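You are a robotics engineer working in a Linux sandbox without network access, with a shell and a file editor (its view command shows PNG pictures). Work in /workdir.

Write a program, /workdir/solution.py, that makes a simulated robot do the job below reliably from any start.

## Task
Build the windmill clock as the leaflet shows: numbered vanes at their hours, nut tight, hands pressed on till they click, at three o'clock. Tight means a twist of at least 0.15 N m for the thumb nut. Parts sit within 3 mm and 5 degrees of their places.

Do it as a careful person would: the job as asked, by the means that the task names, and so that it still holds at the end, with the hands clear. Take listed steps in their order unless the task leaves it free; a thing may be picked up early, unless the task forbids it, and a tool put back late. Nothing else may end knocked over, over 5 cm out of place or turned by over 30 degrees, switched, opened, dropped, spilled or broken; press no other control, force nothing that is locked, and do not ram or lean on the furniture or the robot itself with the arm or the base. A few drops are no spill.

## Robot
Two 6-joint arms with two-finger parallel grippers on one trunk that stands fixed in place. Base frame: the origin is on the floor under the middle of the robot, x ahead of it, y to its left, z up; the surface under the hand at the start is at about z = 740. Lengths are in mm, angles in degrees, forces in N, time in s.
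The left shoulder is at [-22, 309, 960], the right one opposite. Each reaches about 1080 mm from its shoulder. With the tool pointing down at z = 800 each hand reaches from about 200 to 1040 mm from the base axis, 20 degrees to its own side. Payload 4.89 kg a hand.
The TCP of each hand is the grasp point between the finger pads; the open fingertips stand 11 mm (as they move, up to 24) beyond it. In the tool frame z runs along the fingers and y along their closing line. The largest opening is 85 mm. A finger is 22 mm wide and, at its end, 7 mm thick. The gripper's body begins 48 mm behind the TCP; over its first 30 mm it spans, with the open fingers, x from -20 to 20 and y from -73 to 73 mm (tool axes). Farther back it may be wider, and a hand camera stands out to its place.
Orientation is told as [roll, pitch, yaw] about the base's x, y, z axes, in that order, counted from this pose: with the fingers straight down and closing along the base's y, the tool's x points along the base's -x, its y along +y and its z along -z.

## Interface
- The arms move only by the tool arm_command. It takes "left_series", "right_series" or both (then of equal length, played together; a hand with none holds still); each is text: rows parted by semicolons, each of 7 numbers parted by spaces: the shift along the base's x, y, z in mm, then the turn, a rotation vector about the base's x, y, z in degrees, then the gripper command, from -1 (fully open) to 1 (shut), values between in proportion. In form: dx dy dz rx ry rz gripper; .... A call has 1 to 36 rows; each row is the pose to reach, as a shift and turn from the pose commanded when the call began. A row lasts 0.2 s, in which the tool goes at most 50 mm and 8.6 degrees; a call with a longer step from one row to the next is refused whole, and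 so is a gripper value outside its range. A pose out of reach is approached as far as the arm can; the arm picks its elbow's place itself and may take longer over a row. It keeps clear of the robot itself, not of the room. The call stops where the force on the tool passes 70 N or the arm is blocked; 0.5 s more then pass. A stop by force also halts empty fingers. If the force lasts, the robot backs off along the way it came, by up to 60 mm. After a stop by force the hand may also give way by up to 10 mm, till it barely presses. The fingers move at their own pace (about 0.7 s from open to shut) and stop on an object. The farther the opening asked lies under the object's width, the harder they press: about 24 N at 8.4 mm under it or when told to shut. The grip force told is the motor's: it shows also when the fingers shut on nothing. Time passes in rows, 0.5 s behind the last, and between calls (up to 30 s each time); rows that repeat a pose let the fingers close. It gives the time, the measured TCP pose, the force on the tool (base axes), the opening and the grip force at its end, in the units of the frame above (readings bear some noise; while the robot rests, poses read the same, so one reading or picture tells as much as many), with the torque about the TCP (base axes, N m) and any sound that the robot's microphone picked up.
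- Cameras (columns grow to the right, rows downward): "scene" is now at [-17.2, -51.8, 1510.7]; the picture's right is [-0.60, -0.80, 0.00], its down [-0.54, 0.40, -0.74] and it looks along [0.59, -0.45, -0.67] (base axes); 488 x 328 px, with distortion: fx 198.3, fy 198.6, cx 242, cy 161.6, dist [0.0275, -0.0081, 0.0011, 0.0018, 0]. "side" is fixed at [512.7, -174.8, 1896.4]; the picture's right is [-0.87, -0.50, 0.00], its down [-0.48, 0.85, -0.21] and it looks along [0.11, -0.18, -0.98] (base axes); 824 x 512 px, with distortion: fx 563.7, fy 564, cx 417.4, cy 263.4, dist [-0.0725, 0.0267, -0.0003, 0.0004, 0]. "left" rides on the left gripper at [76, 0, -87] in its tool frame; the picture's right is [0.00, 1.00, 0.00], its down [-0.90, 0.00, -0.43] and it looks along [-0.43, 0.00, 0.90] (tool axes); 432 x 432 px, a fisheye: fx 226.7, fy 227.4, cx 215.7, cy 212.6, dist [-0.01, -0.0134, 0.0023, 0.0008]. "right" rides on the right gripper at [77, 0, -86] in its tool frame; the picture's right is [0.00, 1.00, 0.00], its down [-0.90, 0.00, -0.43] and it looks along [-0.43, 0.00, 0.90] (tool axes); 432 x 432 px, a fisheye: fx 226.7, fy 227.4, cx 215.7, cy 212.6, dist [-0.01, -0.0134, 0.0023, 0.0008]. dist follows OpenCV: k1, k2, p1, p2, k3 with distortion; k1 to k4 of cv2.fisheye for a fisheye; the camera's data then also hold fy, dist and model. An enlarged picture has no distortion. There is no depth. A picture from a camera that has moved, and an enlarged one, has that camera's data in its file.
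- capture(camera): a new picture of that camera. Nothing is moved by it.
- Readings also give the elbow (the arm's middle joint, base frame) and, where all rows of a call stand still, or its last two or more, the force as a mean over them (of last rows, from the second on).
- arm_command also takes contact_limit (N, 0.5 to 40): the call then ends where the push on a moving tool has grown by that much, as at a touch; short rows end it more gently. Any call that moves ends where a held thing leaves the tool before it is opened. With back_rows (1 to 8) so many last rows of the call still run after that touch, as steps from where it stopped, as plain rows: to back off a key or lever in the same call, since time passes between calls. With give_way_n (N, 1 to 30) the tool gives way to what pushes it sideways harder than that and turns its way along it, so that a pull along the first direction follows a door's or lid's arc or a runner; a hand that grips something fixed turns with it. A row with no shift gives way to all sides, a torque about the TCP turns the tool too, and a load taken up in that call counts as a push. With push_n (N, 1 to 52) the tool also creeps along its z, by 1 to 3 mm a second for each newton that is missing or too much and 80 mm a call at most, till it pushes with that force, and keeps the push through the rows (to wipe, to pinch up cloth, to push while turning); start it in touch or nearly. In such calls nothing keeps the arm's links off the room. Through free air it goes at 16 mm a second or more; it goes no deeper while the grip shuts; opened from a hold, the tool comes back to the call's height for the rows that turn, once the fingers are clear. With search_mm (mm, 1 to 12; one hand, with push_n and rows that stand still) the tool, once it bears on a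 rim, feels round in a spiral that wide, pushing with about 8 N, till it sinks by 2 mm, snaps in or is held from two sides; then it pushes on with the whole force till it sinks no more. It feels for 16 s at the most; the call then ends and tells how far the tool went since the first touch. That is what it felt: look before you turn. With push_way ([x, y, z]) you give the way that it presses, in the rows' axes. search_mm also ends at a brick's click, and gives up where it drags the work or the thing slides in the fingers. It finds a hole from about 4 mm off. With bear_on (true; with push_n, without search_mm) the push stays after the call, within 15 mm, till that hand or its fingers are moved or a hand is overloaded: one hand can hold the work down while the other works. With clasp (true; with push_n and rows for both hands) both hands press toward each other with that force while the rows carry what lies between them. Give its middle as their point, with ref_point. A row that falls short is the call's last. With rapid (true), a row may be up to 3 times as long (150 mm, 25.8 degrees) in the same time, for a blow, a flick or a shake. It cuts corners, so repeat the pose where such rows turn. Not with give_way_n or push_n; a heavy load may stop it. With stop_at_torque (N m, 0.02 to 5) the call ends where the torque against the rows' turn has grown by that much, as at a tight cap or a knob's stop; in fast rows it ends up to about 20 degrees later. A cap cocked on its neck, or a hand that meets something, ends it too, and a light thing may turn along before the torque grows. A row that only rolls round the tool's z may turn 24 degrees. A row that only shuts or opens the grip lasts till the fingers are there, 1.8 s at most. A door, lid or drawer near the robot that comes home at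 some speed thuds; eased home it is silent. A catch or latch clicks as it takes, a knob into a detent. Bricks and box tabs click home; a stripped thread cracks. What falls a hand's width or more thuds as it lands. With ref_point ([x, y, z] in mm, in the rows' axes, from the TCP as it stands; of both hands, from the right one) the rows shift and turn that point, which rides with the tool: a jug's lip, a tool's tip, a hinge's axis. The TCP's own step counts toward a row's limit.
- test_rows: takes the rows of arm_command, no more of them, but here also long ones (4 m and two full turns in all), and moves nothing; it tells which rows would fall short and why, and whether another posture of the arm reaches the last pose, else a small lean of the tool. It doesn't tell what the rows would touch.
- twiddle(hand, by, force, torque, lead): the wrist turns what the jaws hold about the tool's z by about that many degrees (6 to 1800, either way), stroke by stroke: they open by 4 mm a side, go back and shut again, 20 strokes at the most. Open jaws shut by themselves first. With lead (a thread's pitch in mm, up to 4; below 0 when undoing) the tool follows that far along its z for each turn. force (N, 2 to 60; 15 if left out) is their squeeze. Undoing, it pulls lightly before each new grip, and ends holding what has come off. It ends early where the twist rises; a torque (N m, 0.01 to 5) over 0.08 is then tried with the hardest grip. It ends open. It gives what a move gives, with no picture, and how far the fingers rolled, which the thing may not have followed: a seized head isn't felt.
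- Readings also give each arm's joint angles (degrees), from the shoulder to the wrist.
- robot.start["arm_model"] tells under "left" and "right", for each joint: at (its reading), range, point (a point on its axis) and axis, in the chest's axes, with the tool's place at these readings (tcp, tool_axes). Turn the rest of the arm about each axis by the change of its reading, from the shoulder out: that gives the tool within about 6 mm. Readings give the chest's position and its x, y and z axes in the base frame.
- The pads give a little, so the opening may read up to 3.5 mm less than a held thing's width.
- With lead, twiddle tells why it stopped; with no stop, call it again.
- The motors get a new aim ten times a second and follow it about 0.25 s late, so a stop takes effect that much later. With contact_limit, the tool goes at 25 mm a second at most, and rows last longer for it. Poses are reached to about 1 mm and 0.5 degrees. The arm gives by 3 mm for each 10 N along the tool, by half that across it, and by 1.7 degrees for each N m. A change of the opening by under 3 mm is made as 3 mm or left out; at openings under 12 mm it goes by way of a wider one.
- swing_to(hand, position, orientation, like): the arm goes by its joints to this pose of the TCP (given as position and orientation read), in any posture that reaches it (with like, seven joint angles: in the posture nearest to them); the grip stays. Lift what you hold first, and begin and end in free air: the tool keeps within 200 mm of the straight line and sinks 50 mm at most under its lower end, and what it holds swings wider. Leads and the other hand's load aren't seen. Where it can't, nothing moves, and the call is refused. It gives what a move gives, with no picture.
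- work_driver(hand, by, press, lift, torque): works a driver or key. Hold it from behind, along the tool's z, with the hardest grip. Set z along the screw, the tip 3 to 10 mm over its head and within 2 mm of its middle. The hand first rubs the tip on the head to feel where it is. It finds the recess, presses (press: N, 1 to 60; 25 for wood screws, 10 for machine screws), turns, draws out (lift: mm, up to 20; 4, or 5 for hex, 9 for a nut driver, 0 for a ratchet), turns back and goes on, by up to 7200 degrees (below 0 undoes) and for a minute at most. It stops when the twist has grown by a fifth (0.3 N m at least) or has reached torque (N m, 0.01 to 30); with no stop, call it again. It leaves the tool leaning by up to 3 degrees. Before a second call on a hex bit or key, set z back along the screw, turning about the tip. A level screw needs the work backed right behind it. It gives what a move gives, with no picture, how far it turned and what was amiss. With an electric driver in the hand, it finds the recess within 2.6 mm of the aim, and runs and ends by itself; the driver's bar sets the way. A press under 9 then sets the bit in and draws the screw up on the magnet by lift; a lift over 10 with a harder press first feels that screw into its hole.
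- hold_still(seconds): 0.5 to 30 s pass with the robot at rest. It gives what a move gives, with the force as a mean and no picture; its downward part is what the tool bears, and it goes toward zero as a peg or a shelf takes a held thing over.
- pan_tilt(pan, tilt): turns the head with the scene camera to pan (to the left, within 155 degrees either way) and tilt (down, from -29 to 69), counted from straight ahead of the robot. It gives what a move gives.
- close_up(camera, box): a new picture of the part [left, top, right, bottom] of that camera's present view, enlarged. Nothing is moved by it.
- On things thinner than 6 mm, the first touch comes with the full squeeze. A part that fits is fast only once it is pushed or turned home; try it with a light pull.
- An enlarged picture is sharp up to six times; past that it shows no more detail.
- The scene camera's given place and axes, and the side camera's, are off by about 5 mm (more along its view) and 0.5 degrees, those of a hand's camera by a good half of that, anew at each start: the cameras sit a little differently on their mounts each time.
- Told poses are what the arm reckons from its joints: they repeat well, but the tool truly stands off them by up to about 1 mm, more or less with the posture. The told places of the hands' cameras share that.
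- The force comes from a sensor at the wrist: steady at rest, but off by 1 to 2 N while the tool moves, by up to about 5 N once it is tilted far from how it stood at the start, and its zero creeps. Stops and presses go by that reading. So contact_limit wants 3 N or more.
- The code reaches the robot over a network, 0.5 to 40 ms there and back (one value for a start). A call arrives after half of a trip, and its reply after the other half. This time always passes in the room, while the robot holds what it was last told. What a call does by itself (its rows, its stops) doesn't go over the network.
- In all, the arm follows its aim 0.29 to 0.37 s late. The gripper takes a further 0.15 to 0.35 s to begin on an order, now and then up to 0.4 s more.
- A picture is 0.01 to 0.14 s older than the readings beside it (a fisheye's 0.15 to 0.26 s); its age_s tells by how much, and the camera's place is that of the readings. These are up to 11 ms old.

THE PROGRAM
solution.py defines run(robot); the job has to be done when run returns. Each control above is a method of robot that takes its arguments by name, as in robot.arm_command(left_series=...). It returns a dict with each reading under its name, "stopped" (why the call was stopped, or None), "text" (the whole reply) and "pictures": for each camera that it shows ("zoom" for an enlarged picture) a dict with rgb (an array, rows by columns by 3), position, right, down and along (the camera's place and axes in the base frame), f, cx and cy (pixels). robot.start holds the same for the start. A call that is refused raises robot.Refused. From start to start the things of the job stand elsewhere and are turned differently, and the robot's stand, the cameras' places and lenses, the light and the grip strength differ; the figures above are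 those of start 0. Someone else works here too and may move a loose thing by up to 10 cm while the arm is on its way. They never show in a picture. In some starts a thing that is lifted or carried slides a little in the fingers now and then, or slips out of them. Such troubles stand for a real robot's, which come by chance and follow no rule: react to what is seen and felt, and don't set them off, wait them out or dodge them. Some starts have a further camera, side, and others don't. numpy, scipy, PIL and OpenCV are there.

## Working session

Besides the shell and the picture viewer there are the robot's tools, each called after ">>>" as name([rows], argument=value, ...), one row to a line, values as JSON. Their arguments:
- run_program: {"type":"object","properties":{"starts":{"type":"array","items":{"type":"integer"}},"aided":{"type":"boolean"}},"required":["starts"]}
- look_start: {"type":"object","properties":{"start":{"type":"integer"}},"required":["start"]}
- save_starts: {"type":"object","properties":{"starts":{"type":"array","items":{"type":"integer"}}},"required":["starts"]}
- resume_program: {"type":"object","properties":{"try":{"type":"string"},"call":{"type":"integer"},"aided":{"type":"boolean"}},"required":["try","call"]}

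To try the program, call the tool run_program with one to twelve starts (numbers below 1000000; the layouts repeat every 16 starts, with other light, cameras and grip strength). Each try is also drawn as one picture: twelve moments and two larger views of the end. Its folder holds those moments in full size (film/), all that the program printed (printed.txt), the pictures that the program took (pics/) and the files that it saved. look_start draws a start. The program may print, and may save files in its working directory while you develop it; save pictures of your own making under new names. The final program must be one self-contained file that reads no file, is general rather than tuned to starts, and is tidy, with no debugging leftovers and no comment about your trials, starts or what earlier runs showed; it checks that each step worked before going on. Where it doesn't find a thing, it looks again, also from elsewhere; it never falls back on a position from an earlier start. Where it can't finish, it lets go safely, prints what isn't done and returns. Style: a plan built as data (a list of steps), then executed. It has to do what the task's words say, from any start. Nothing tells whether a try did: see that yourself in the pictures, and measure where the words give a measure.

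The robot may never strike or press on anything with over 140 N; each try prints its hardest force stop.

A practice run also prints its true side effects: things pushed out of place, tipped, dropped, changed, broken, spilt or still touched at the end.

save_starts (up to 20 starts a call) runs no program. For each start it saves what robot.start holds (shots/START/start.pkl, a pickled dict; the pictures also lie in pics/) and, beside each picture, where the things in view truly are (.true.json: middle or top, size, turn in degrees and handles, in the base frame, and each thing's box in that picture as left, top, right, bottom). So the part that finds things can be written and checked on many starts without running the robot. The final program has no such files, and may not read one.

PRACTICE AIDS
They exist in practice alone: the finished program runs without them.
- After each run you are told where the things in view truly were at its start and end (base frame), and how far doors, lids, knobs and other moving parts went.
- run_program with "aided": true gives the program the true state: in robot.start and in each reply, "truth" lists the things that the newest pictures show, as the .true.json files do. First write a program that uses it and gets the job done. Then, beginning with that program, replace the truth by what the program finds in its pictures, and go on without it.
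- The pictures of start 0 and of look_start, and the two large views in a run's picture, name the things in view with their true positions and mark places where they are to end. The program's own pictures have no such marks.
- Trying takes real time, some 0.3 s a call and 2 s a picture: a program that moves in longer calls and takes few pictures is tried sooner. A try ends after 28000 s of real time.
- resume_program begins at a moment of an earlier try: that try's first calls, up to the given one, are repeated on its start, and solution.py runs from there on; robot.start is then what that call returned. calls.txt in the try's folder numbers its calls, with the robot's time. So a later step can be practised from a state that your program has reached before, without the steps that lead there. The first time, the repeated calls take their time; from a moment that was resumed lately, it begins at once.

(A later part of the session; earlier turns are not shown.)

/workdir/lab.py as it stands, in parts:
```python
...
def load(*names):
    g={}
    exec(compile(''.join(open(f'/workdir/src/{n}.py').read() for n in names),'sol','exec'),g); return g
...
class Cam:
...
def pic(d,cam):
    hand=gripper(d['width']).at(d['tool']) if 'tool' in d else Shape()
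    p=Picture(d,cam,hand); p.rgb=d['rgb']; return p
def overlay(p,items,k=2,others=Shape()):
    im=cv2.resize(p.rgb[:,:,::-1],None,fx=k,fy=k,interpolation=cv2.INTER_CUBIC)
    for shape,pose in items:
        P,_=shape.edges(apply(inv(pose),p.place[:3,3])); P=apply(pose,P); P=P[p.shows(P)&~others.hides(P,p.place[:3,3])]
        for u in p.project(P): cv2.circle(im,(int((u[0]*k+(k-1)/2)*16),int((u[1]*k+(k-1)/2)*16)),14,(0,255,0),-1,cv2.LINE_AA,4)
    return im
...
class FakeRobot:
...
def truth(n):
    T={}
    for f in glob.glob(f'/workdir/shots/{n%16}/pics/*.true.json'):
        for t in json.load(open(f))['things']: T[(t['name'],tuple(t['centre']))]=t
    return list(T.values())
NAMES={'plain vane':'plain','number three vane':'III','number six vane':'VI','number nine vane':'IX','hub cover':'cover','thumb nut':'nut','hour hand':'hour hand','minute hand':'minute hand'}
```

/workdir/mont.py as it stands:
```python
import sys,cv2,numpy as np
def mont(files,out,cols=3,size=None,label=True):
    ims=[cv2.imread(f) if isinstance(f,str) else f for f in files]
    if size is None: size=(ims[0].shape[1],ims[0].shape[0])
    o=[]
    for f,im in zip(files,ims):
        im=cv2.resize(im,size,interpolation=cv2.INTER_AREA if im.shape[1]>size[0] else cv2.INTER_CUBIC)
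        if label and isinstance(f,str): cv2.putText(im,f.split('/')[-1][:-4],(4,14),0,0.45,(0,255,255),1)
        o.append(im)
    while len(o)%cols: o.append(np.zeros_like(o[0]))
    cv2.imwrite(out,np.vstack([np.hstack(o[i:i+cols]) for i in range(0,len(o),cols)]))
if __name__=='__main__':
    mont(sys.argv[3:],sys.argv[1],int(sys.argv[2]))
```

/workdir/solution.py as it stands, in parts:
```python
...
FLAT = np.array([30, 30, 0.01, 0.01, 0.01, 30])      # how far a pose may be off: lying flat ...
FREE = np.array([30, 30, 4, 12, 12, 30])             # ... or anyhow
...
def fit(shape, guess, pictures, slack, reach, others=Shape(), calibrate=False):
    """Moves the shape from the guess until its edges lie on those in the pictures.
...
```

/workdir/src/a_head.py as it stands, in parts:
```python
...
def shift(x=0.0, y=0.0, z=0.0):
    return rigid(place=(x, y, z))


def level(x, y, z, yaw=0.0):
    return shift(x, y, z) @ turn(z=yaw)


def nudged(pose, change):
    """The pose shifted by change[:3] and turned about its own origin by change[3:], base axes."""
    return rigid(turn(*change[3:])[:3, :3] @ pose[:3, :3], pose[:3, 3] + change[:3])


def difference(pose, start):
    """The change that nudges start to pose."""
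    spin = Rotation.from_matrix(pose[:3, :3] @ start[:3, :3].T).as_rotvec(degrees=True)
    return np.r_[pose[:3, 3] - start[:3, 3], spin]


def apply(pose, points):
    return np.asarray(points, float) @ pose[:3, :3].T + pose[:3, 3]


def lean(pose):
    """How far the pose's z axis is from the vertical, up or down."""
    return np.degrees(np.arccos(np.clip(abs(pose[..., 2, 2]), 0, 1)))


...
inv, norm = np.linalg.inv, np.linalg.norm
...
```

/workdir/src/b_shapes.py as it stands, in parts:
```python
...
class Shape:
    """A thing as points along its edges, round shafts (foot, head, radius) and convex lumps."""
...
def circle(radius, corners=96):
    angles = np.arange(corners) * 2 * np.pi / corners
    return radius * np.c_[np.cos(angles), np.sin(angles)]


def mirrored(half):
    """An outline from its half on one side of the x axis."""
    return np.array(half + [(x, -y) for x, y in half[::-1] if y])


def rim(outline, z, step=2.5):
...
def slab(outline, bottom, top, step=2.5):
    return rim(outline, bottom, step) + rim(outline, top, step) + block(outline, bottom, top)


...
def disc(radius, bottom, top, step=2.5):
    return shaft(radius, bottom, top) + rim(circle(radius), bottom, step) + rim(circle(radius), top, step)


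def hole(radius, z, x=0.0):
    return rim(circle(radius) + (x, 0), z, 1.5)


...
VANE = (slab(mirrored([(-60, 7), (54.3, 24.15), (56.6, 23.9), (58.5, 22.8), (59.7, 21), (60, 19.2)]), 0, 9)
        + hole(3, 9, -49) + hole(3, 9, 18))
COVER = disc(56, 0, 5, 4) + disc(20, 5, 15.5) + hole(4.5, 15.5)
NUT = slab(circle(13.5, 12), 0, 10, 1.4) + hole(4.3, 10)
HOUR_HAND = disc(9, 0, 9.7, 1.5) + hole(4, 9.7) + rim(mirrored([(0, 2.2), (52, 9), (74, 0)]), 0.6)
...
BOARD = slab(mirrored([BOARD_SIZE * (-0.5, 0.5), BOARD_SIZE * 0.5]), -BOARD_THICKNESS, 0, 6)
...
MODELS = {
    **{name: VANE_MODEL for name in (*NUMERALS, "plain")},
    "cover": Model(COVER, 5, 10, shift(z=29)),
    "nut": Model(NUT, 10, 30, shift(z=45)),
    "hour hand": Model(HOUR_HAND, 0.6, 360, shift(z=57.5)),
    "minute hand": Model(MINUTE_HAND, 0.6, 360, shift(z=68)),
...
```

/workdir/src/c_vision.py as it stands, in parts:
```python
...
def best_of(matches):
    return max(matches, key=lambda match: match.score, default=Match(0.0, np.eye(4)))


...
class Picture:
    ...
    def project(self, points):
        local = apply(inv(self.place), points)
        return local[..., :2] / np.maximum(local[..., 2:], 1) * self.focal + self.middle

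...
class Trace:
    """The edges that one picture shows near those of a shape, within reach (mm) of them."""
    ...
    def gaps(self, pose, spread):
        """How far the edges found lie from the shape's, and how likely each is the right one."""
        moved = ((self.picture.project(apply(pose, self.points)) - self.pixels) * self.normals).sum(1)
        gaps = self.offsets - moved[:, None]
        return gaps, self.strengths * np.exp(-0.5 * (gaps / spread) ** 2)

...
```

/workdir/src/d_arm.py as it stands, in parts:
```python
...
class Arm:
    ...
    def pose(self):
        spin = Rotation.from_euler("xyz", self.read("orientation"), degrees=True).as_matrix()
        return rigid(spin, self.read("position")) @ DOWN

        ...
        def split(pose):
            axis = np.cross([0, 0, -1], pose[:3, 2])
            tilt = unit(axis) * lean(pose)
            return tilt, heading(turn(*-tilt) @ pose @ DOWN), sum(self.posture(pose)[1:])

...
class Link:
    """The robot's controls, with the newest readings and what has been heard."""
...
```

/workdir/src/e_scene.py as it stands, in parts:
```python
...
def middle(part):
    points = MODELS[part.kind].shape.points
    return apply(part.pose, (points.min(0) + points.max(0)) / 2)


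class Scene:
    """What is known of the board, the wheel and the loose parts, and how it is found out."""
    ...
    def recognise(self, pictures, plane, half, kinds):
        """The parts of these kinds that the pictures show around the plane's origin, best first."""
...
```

```bash
cd /workdir && cat > tmp/t7.py <<'E'
from lab import *
cal=pickle.load(open('tmp/cal.pkl','rb'))
R=[]
for r in sorted(glob.glob('runs/016_start*')):
    n=int(r.split('start')[1]); D=pickle.load(open(r+'/pics.pkl','rb')); T=[t for t in truth(n) if t['name'] in NAMES]
    st=pickle.load(open(r+'/state.pkl','rb')) if n!=4 else None
    if st is None: continue
    S=Scene(Link(FakeRobot(n))); V=[d for d in D if d['tag']=='survey']
    for k in range(0,len(V),4):
        mount,W=cal[r,V[k]['cam']]; cam=Cam(mount); P=[pic(d,cam) for d in V[k:k+4]]; S.wheel=W
        b=fit(BOARD,W,P,FLAT,8); S.board=b.pose
        t0=time.time(); F=S.recognise(P,st['board']@shift(0,-330 if k==0 else 330,0),(220,270),list(MODELS)); t0=time.time()-t0
        good=[];bad=[];seen=set()
        for sc,p,gs in F:
            c=middle(p); j=min(range(len(T)),key=lambda j:norm(np.array(T[j]['centre'])-c)); t=T[j]; d=norm(np.array(t['centre'])-c)
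            if d<12 and NAMES[t['name']]==p.kind and j not in seen:
                seen.add(j); good.append('%s %.2f/%.2f'%(p.kind[:4],sc,gs)+('' if d<3 and abs(lean(p.pose)-t['tilt'])<4 else ' d%.0f t%.0f/%.0f'%(d,lean(p.pose),t['tilt'])))
            elif d>30: bad.append('%s %.2f/%.2f'%(p.kind[:4],sc,gs))
            else: bad.append('(%s %.2f)'%(p.kind[:4],sc))
        miss=[t['name'] for j,t in enumerate(T) if j not in seen and (apply(inv(W),t['centre'])[1]<0)==(k==0)]
        print(n,k,'%.0fs'%t0,'board %.2f'%b.score,difference(b.pose,W)[[0,1,5]].round(1),'|',', '.join(good),'| BAD',bad[:4],'MISS' if miss else '',miss or '')
E
python3 < tmp/t7.py
```

```text
1 0 14s board 0.86 [ 1.3  0.4 -0.1] | VI 0.91/0.89, plai 0.91/0.88 d9 t0/0, plai 0.81/0.87, cove 0.77/0.91, minu 0.76/0.88, nut 0.76/0.79, hour 0.74/0.85 | BAD ['(VI 0.80)', '(plai 0.71)', '(plai 0.67)', '(plai 0.62)']  
1 4 13s board 0.61 [ 1.3  0.8 -0. ] | IX 0.95/0.89, III 0.89/0.89, plai 0.88/0.86, plai 0.85/0.87, plai 0.85/0.87 d9 t0/0, plai 0.85/0.78, plai 0.84/0.87 d9 t0/0, plai 0.84/0.77 d9 t0/0 | BAD ['(plai 0.72)', 'minu 0.56/0.71', '(minu 0.55)', 'III 0.54/0.56']  
10 0 12s board 0.71 [ 1.  -3.5 -0. ] | plai 0.92/0.86 d8 t0/0, VI 0.89/0.88, minu 0.84/0.88 d4 t0/0, plai 0.80/0.87 d3 t0/0, cove 0.78/0.91 d4 t0/0, hour 0.78/0.85 d3 t0/0, nut 0.69/0.74 d6 t39/39 | BAD ['(plai 0.75)', '(plai 0.69)', '(VI 0.66)', '(plai 0.64)']  
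10 4 12s board 0.84 [-3.1  2.9 -0.1] | plai 0.92/0.86, plai 0.91/0.86 d8 t0/0, plai 0.88/0.86 d8 t0/0, plai 0.87/0.82, IX 0.82/0.87, III 0.81/0.88, plai 0.81/0.86, plai 0.78/0.79 | BAD ['(plai 0.79)', '(plai 0.67)', '(plai 0.63)', '(III 0.63)']  
2 0 12s board 0.75 [ 0.6 -0.9 -0. ] | VI 0.91/0.89, plai 0.91/0.87 d9 t0/0, nut 0.84/0.89 d10 t0/0, plai 0.81/0.87, cove 0.80/0.92, hour 0.78/0.87, minu 0.73/0.76 d10 t0/0 | BAD ['(plai 0.68)', '(plai 0.64)', '(plai 0.62)', '(plai 0.57)']  
2 4 11s board 0.81 [-0.4  0.2 -0.1] | IX 0.94/0.88, plai 0.87/0.86, plai 0.86/0.87, plai 0.85/0.87 d9 t0/0, plai 0.84/0.87 d8 t0/0, III 0.84/0.88 d9 t0/0, plai 0.83/0.87, plai 0.67/0.66 | BAD ['(plai 0.78)', '(plai 0.77)', '(plai 0.74)', '(plai 0.70)']  
5 0 12s board 0.77 [-0.3  0.9 -0. ] | plai 0.92/0.86 d8 t0/0, VI 0.90/0.88, nut 0.85/0.90 d9 t0/0, plai 0.84/0.86, minu 0.82/0.87, hour 0.78/0.87, cove 0.78/0.89 | BAD ['(plai 0.73)', '(plai 0.62)', '(minu 0.52)', '(hour 0.51)']  
5 4 11s board 0.88 [-0.6 -0.5 -0.1] | IX 0.96/0.88, plai 0.88/0.86, plai 0.87/0.86, plai 0.86/0.87 d8 t0/0, III 0.85/0.88, plai 0.85/0.86 d8 t0/0, plai 0.81/0.74 d5 t15/9, plai 0.80/0.86 d8 t0/0 | BAD ['(plai 0.81)', '(plai 0.70)', '(plai 0.63)', 'plai 0.62/0.53']  
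6 0 13s board 0.81 [-1.4  2.5  0.1] | plai 0.90/0.87, VI 0.90/0.89, plai 0.85/0.84, nut 0.83/0.86, cove 0.76/0.86, minu 0.74/0.85 d3 t0/0, hour 0.71/0.85 | BAD ['plai 0.67/0.49', '(plai 0.59)', '(VI 0.59)', '(plai 0.57)']  
6 4 11s board 0.81 [-1.2 -0.4 -0. ] | IX 0.95/0.89, plai 0.91/0.86, plai 0.87/0.86 d8 t0/0, plai 0.87/0.86, III 0.86/0.88, plai 0.82/0.87 d9 t0/0, plai 0.79/0.81, plai 0.72/0.72 d3 t23/24 | BAD ['(plai 0.76)', '(minu 0.54)', '(minu 0.51)', 'plai 0.49/0.58']  
7 0 14s board 0.81 [ 1.1  0.1 -0. ] | VI 0.92/0.89, plai 0.91/0.88 d8 t0/0, nut 0.83/0.89, plai 0.81/0.88, minu 0.79/0.86, hour 0.77/0.85, cove 0.70/0.88 | BAD ['(plai 0.73)', 'VI 0.71/0.61', '(plai 0.65)', '(plai 0.64)']  
7 4 12s board 0.86 [-0.8 -0.3 -0. ] | IX 0.97/0.89, plai 0.89/0.87, plai 0.88/0.86, plai 0.85/0.87 d9 t0/0, III 0.85/0.89 d10 t0/0, plai 0.85/0.88 d9 t0/0, plai 0.82/0.77, plai 0.81/0.86 | BAD ['(plai 0.74)', '(plai 0.67)', 'plai 0.63/0.54', '(plai 0.53)']  
9 0 13s board 0.73 [-1.3 -0.1 -0.1] | plai 0.91/0.85 d9 t0/0, VI 0.91/0.89, nut 0.86/0.83, plai 0.84/0.87, hour 0.81/0.87, cove 0.78/0.87, minu 0.72/0.83 d6 t0/5 | BAD ['(VI 0.76)', '(plai 0.75)', '(plai 0.68)', '(plai 0.62)']  
9 4 14s board 0.69 [0.4 0.9 0. ] | IX 0.96/0.89, plai 0.90/0.55 d2 t6/0, plai 0.86/0.86 d3 t7/0, plai 0.85/0.86 d8 t0/0, III 0.84/0.89 d9 t0/0, plai 0.83/0.80 d2 t6/0, plai 0.83/0.86, plai 0.73/0.78 | BAD ['(plai 0.85)', '(IX 0.81)', '(plai 0.80)', '(III 0.70)']  
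```

```bash
cd /workdir && cat > tmp/t8.py <<'E'
from lab import *
cal=pickle.load(open('tmp/cal.pkl','rb')); ims=[]
for r in sorted(glob.glob('runs/016_start*'))[:3]:
    n=int(r.split('start')[1]); D=pickle.load(open(r+'/pics.pkl','rb')); T=[t for t in truth(n) if 'vane' in t['name'] and t['tilt']==0 and t['yaw']%45==0]
    V=[d for d in D if d['tag']=='survey']
    for k in range(0,len(V),4):
        mount,W=cal[r,V[k]['cam']]; cam=Cam(mount); P=[pic(d,cam) for d in V[k:k+4]]; o=[]; items=[]
        for t in T:
            if (apply(inv(W),t['centre'])[1]<0)!=(k==0): continue
            g=level(*t['centre'][:2],W[2,3],t['yaw']+90)
            m=best_of(fit(VANE,nudged(g,[0,0,z,0,0,0]),P,LEVEL,3) for z in (0,-8)); f=fit(VANE,g,P,FLAT,3); items.append((VANE,f.pose))
            o.append('%s y%d z%.1f %.2f/%.2f'%(t['name'][7:10],t['yaw'],m.pose[2,3]-W[2,3],m.score,f.score))
        print(n,k,[round(p.focal) for p in P],o)
        if n==1 and k==4: ims=[overlay(p,items) for p in P]
mont(ims,'tmp/a.png',2,size=(800,800))
E
python3 < tmp/t8.py
```

```text
1 0 [463, 472, 641, 645] ['ane y-90 z-2.2 0.82/0.81', 'ane y-90 z-4.2 0.95/0.90', 'six y90 z-2.4 0.92/0.91']
1 4 [433, 428, 647, 639] ['ane y-90 z-3.9 0.89/0.85', 'thr y90 z-2.4 0.90/0.89', 'ane y90 z-4.8 0.88/0.81', 'ane y-90 z-4.1 0.92/0.88', 'nin y-90 z-1.9 0.96/0.95', 'ane y-90 z-5.4 0.86/0.80']
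10 0 [468, 473, 644, 646] ['ane y-135 z-3.4 0.82/0.80', 'ane y-135 z-4.7 0.93/0.88', 'six y45 z-3.8 0.93/0.89']
10 4 [422, 472, 602, 697] ['ane y-135 z-5.9 0.88/0.81', 'thr y45 z-0.5 0.82/0.81', 'ane y45 z-4.3 0.94/0.90', 'ane y-135 z-2.8 0.82/0.81', 'nin y-135 z-1.6 0.81/0.83', 'ane y-135 z-1.9 0.93/0.92']
2 0 [467, 467, 641, 645] ['ane y-90 z-2.3 0.82/0.81', 'ane y-90 z-3.9 0.94/0.89', 'six y90 z-3.0 0.93/0.91']
2 4 [466, 466, 644, 642] ['ane y-90 z-3.5 0.88/0.86', 'thr y90 z-5.9 0.86/0.80', 'ane y90 z-5.1 0.85/0.79', 'ane y90 z-3.1 0.88/0.83', 'ane y-90 z-4.0 0.92/0.87', 'nin y-90 z-2.1 0.95/0.94', 'ane y-90 z-4.9 0.86/0.81']
```

View /workdir/tmp/a.png

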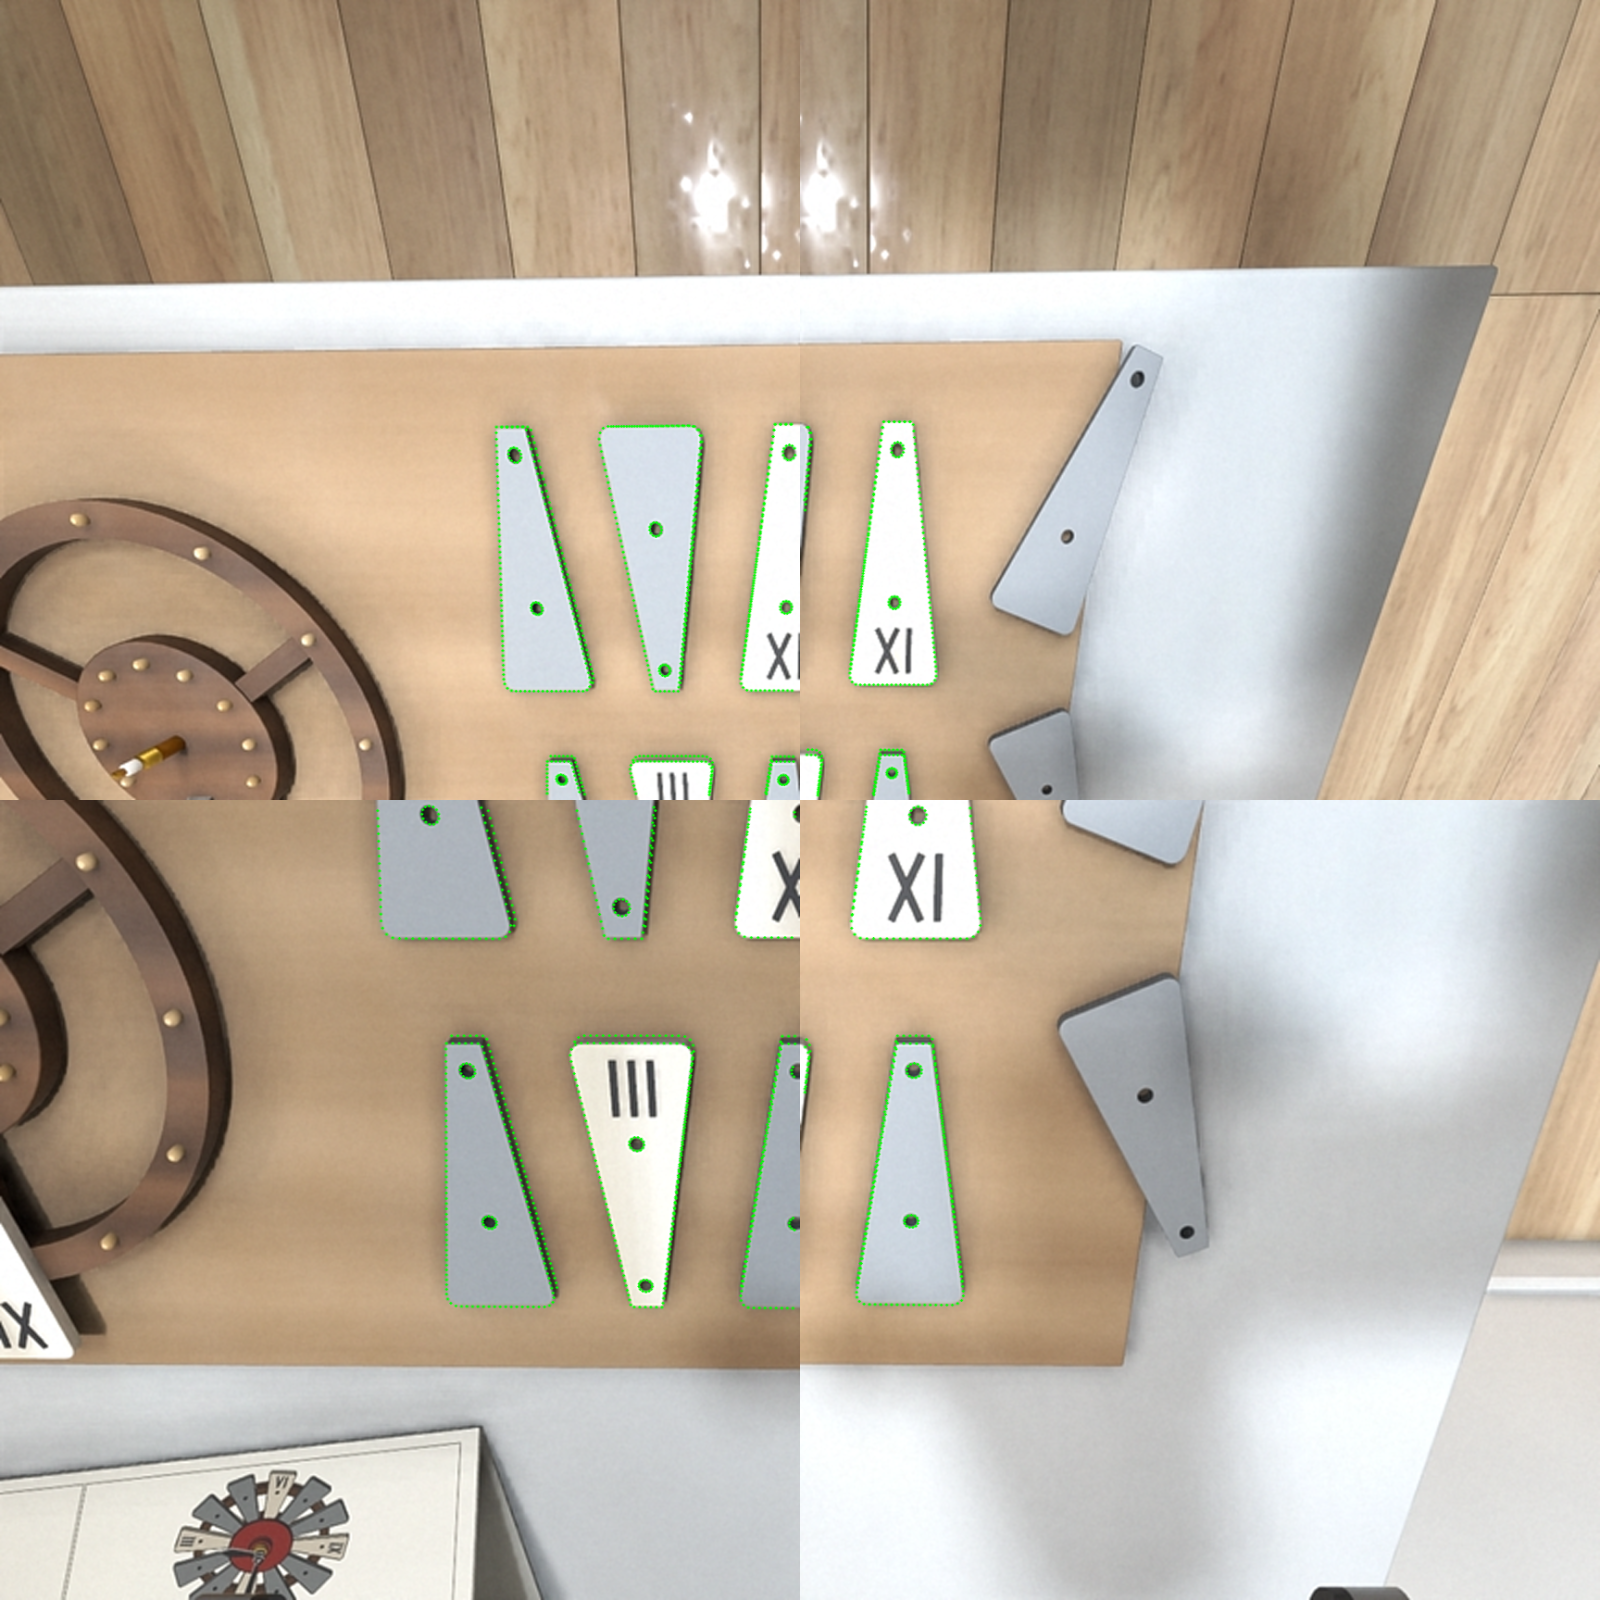

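```bash
cd /workdir && cat > tmp/t9.py <<'E'
from lab import *
from scipy.optimize import least_squares
D=pickle.load(open('runs/005_start8/pics.pkl','rb')); cam=Cam(pickle.load(open('tmp/mount8.pkl','rb')))
P=[pic(d,cam) for d in D]
def tune(make,par,idx,guess,steps):
    par=dict(par)
    def sc(par):
        sh=make(**par); tot=[]
        for i in idx:
            m=fit(sh,guess[i],[P[i]],FLAT,0.6); t=Trace(P[i],sh,m.pose,0,Shape()); tot.append(np.average(t.gaps(m.pose,0.7)[1].max(1),weights=t.weights))
        return np.mean(tot)
    best=sc(par); print('start %.3f'%best)
    for rep in range(3):
        for k in par:
            for sgn in (1,-1):
                while True:
                    q=dict(par); q[k]+=sgn*steps/(rep+1); s=sc(q)
                    if s>best+2e-4: best,par=s,q
                    else: break
    sh=make(**par); print('%.3f'%best,{k:round(v,2) for k,v in par.items()},[ (round(m.pose[2,3]-749.3,1),round(float(lean(m.pose)),1)) for m in (fit(sh,guess[i],[P[i]],FREE,1) for i in idx)])
def G0(sh,idx,T): return {i:fit(sh,T,[P[i]],FLAT,3).pose for i in idx}
def vane(a,w0,b,w1,t,h,r):
    arc=[(b-r+r*np.sin(q),w1-r+r*np.cos(q)) for q in np.radians([-8.5,16,41,65,90])]
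    return slab(mirrored([(a,w0)]+arc),0,t)+hole(h,t,-49)+hole(h,t,18)
g={**G0(VANE,range(38,42),level(751,-362,749.3)),**G0(VANE,range(42,46),level(751,-296,749.3,180))}
tune(vane,dict(a=-60,w0=7,b=60,w1=24.2,t=9,h=3,r=5),range(38,42),g,0.2)
tune(vane,dict(a=-60,w0=7,b=60,w1=24.2,t=9,h=3,r=5),range(42,46),g,0.2)
tune(lambda r,t,rb,h,ho:disc(r,0,t,4)+disc(rb,t,h)+hole(ho,h),dict(r=56,t=5,rb=20,h=15.5,ho=4.5),range(22,26),G0(COVER,range(22,26),level(921,-265,749.3)),0.3)
tune(lambda r,h,ho,w0,x1,w1,L,z:disc(r,0,h,1.5)+hole(ho,h)+rim(mirrored([(0,w0),(x1,w1),(L,0)]),z),dict(r=9,h=9.7,ho=4,w0=2.2,x1=52,w1=9,L=74,z=.6),range(26,30),G0(HOUR_HAND,range(26,30),level(856.3,-365,749.3)),0.3)
tune(lambda r,h,ho:slab(circle(r,12),0,h,1.4)+hole(ho,h),dict(r=13.5,h=10,ho=4.3),range(34,38),G0(NUT,range(34,38),level(735,-494.8,740.3,18)),0.1)
ims=[]
for i in (26,27,30,31):
    c=P[i].project(np.array([[856.3,-365,755] if i<30 else [855,-505,748]]))[0].astype(int); a=P[i].rgb[max(c[1]-55,0):c[1]+55,max(c[0]-55,0):c[0]+55,::-1].astype(float)
    ims.append((255*(a/a.max())**0.6).astype(np.uint8))
mont(ims,'tmp/a.png',4,size=(440,440))
E
python3 < tmp/t9.py | sed 's/np.float64//g'
```

```text
start 0.593
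0.744 {'a': -59.9, 'w0': 6.87, 'b': 59.8, 'w1': 24.0, 't': 8.6, 'h': 2.9, 'r': 5.2} [((-0.7), 0.8), ((-0.3), 0.2), ((-0.3), 0.7), ((-0.1), 1.0)]
start 0.719
0.831 {'a': -59.87, 'w0': 6.9, 'b': 59.8, 'w1': 24.0, 't': 8.9, 'h': 2.8, 'r': 5} [((0.0), 0.2), ((-0.5), 0.8), ((-0.5), 1.5), ((0.1), 0.2)]
start 0.466
0.586 {'r': 55.7, 't': 5.15, 'rb': 19.9, 'h': 15.2, 'ho': 4.35} [((-0.6), 0.6), ((-0.2), 0.0), ((0.2), 0.2), ((0.1), 0.5)]
start 0.550
0.658 {'r': 9, 'h': 9.25, 'ho': 4.1, 'w0': 2.25, 'x1': 51.85, 'w1': 9.3, 'L': 74.4, 'z': 0.6} [((-3.5), 2.9), ((-0.7), 0.7), ((-0.0), 1.0), ((0.5), 0.7)]
start 0.805
0.855 {'r': 13.53, 'h': 10.02, 'ho': 4.3} [((-8.9), 0.6), ((-9.5), 0.2), ((-8.9), 0.2), ((-8.9), 0.2)]
```

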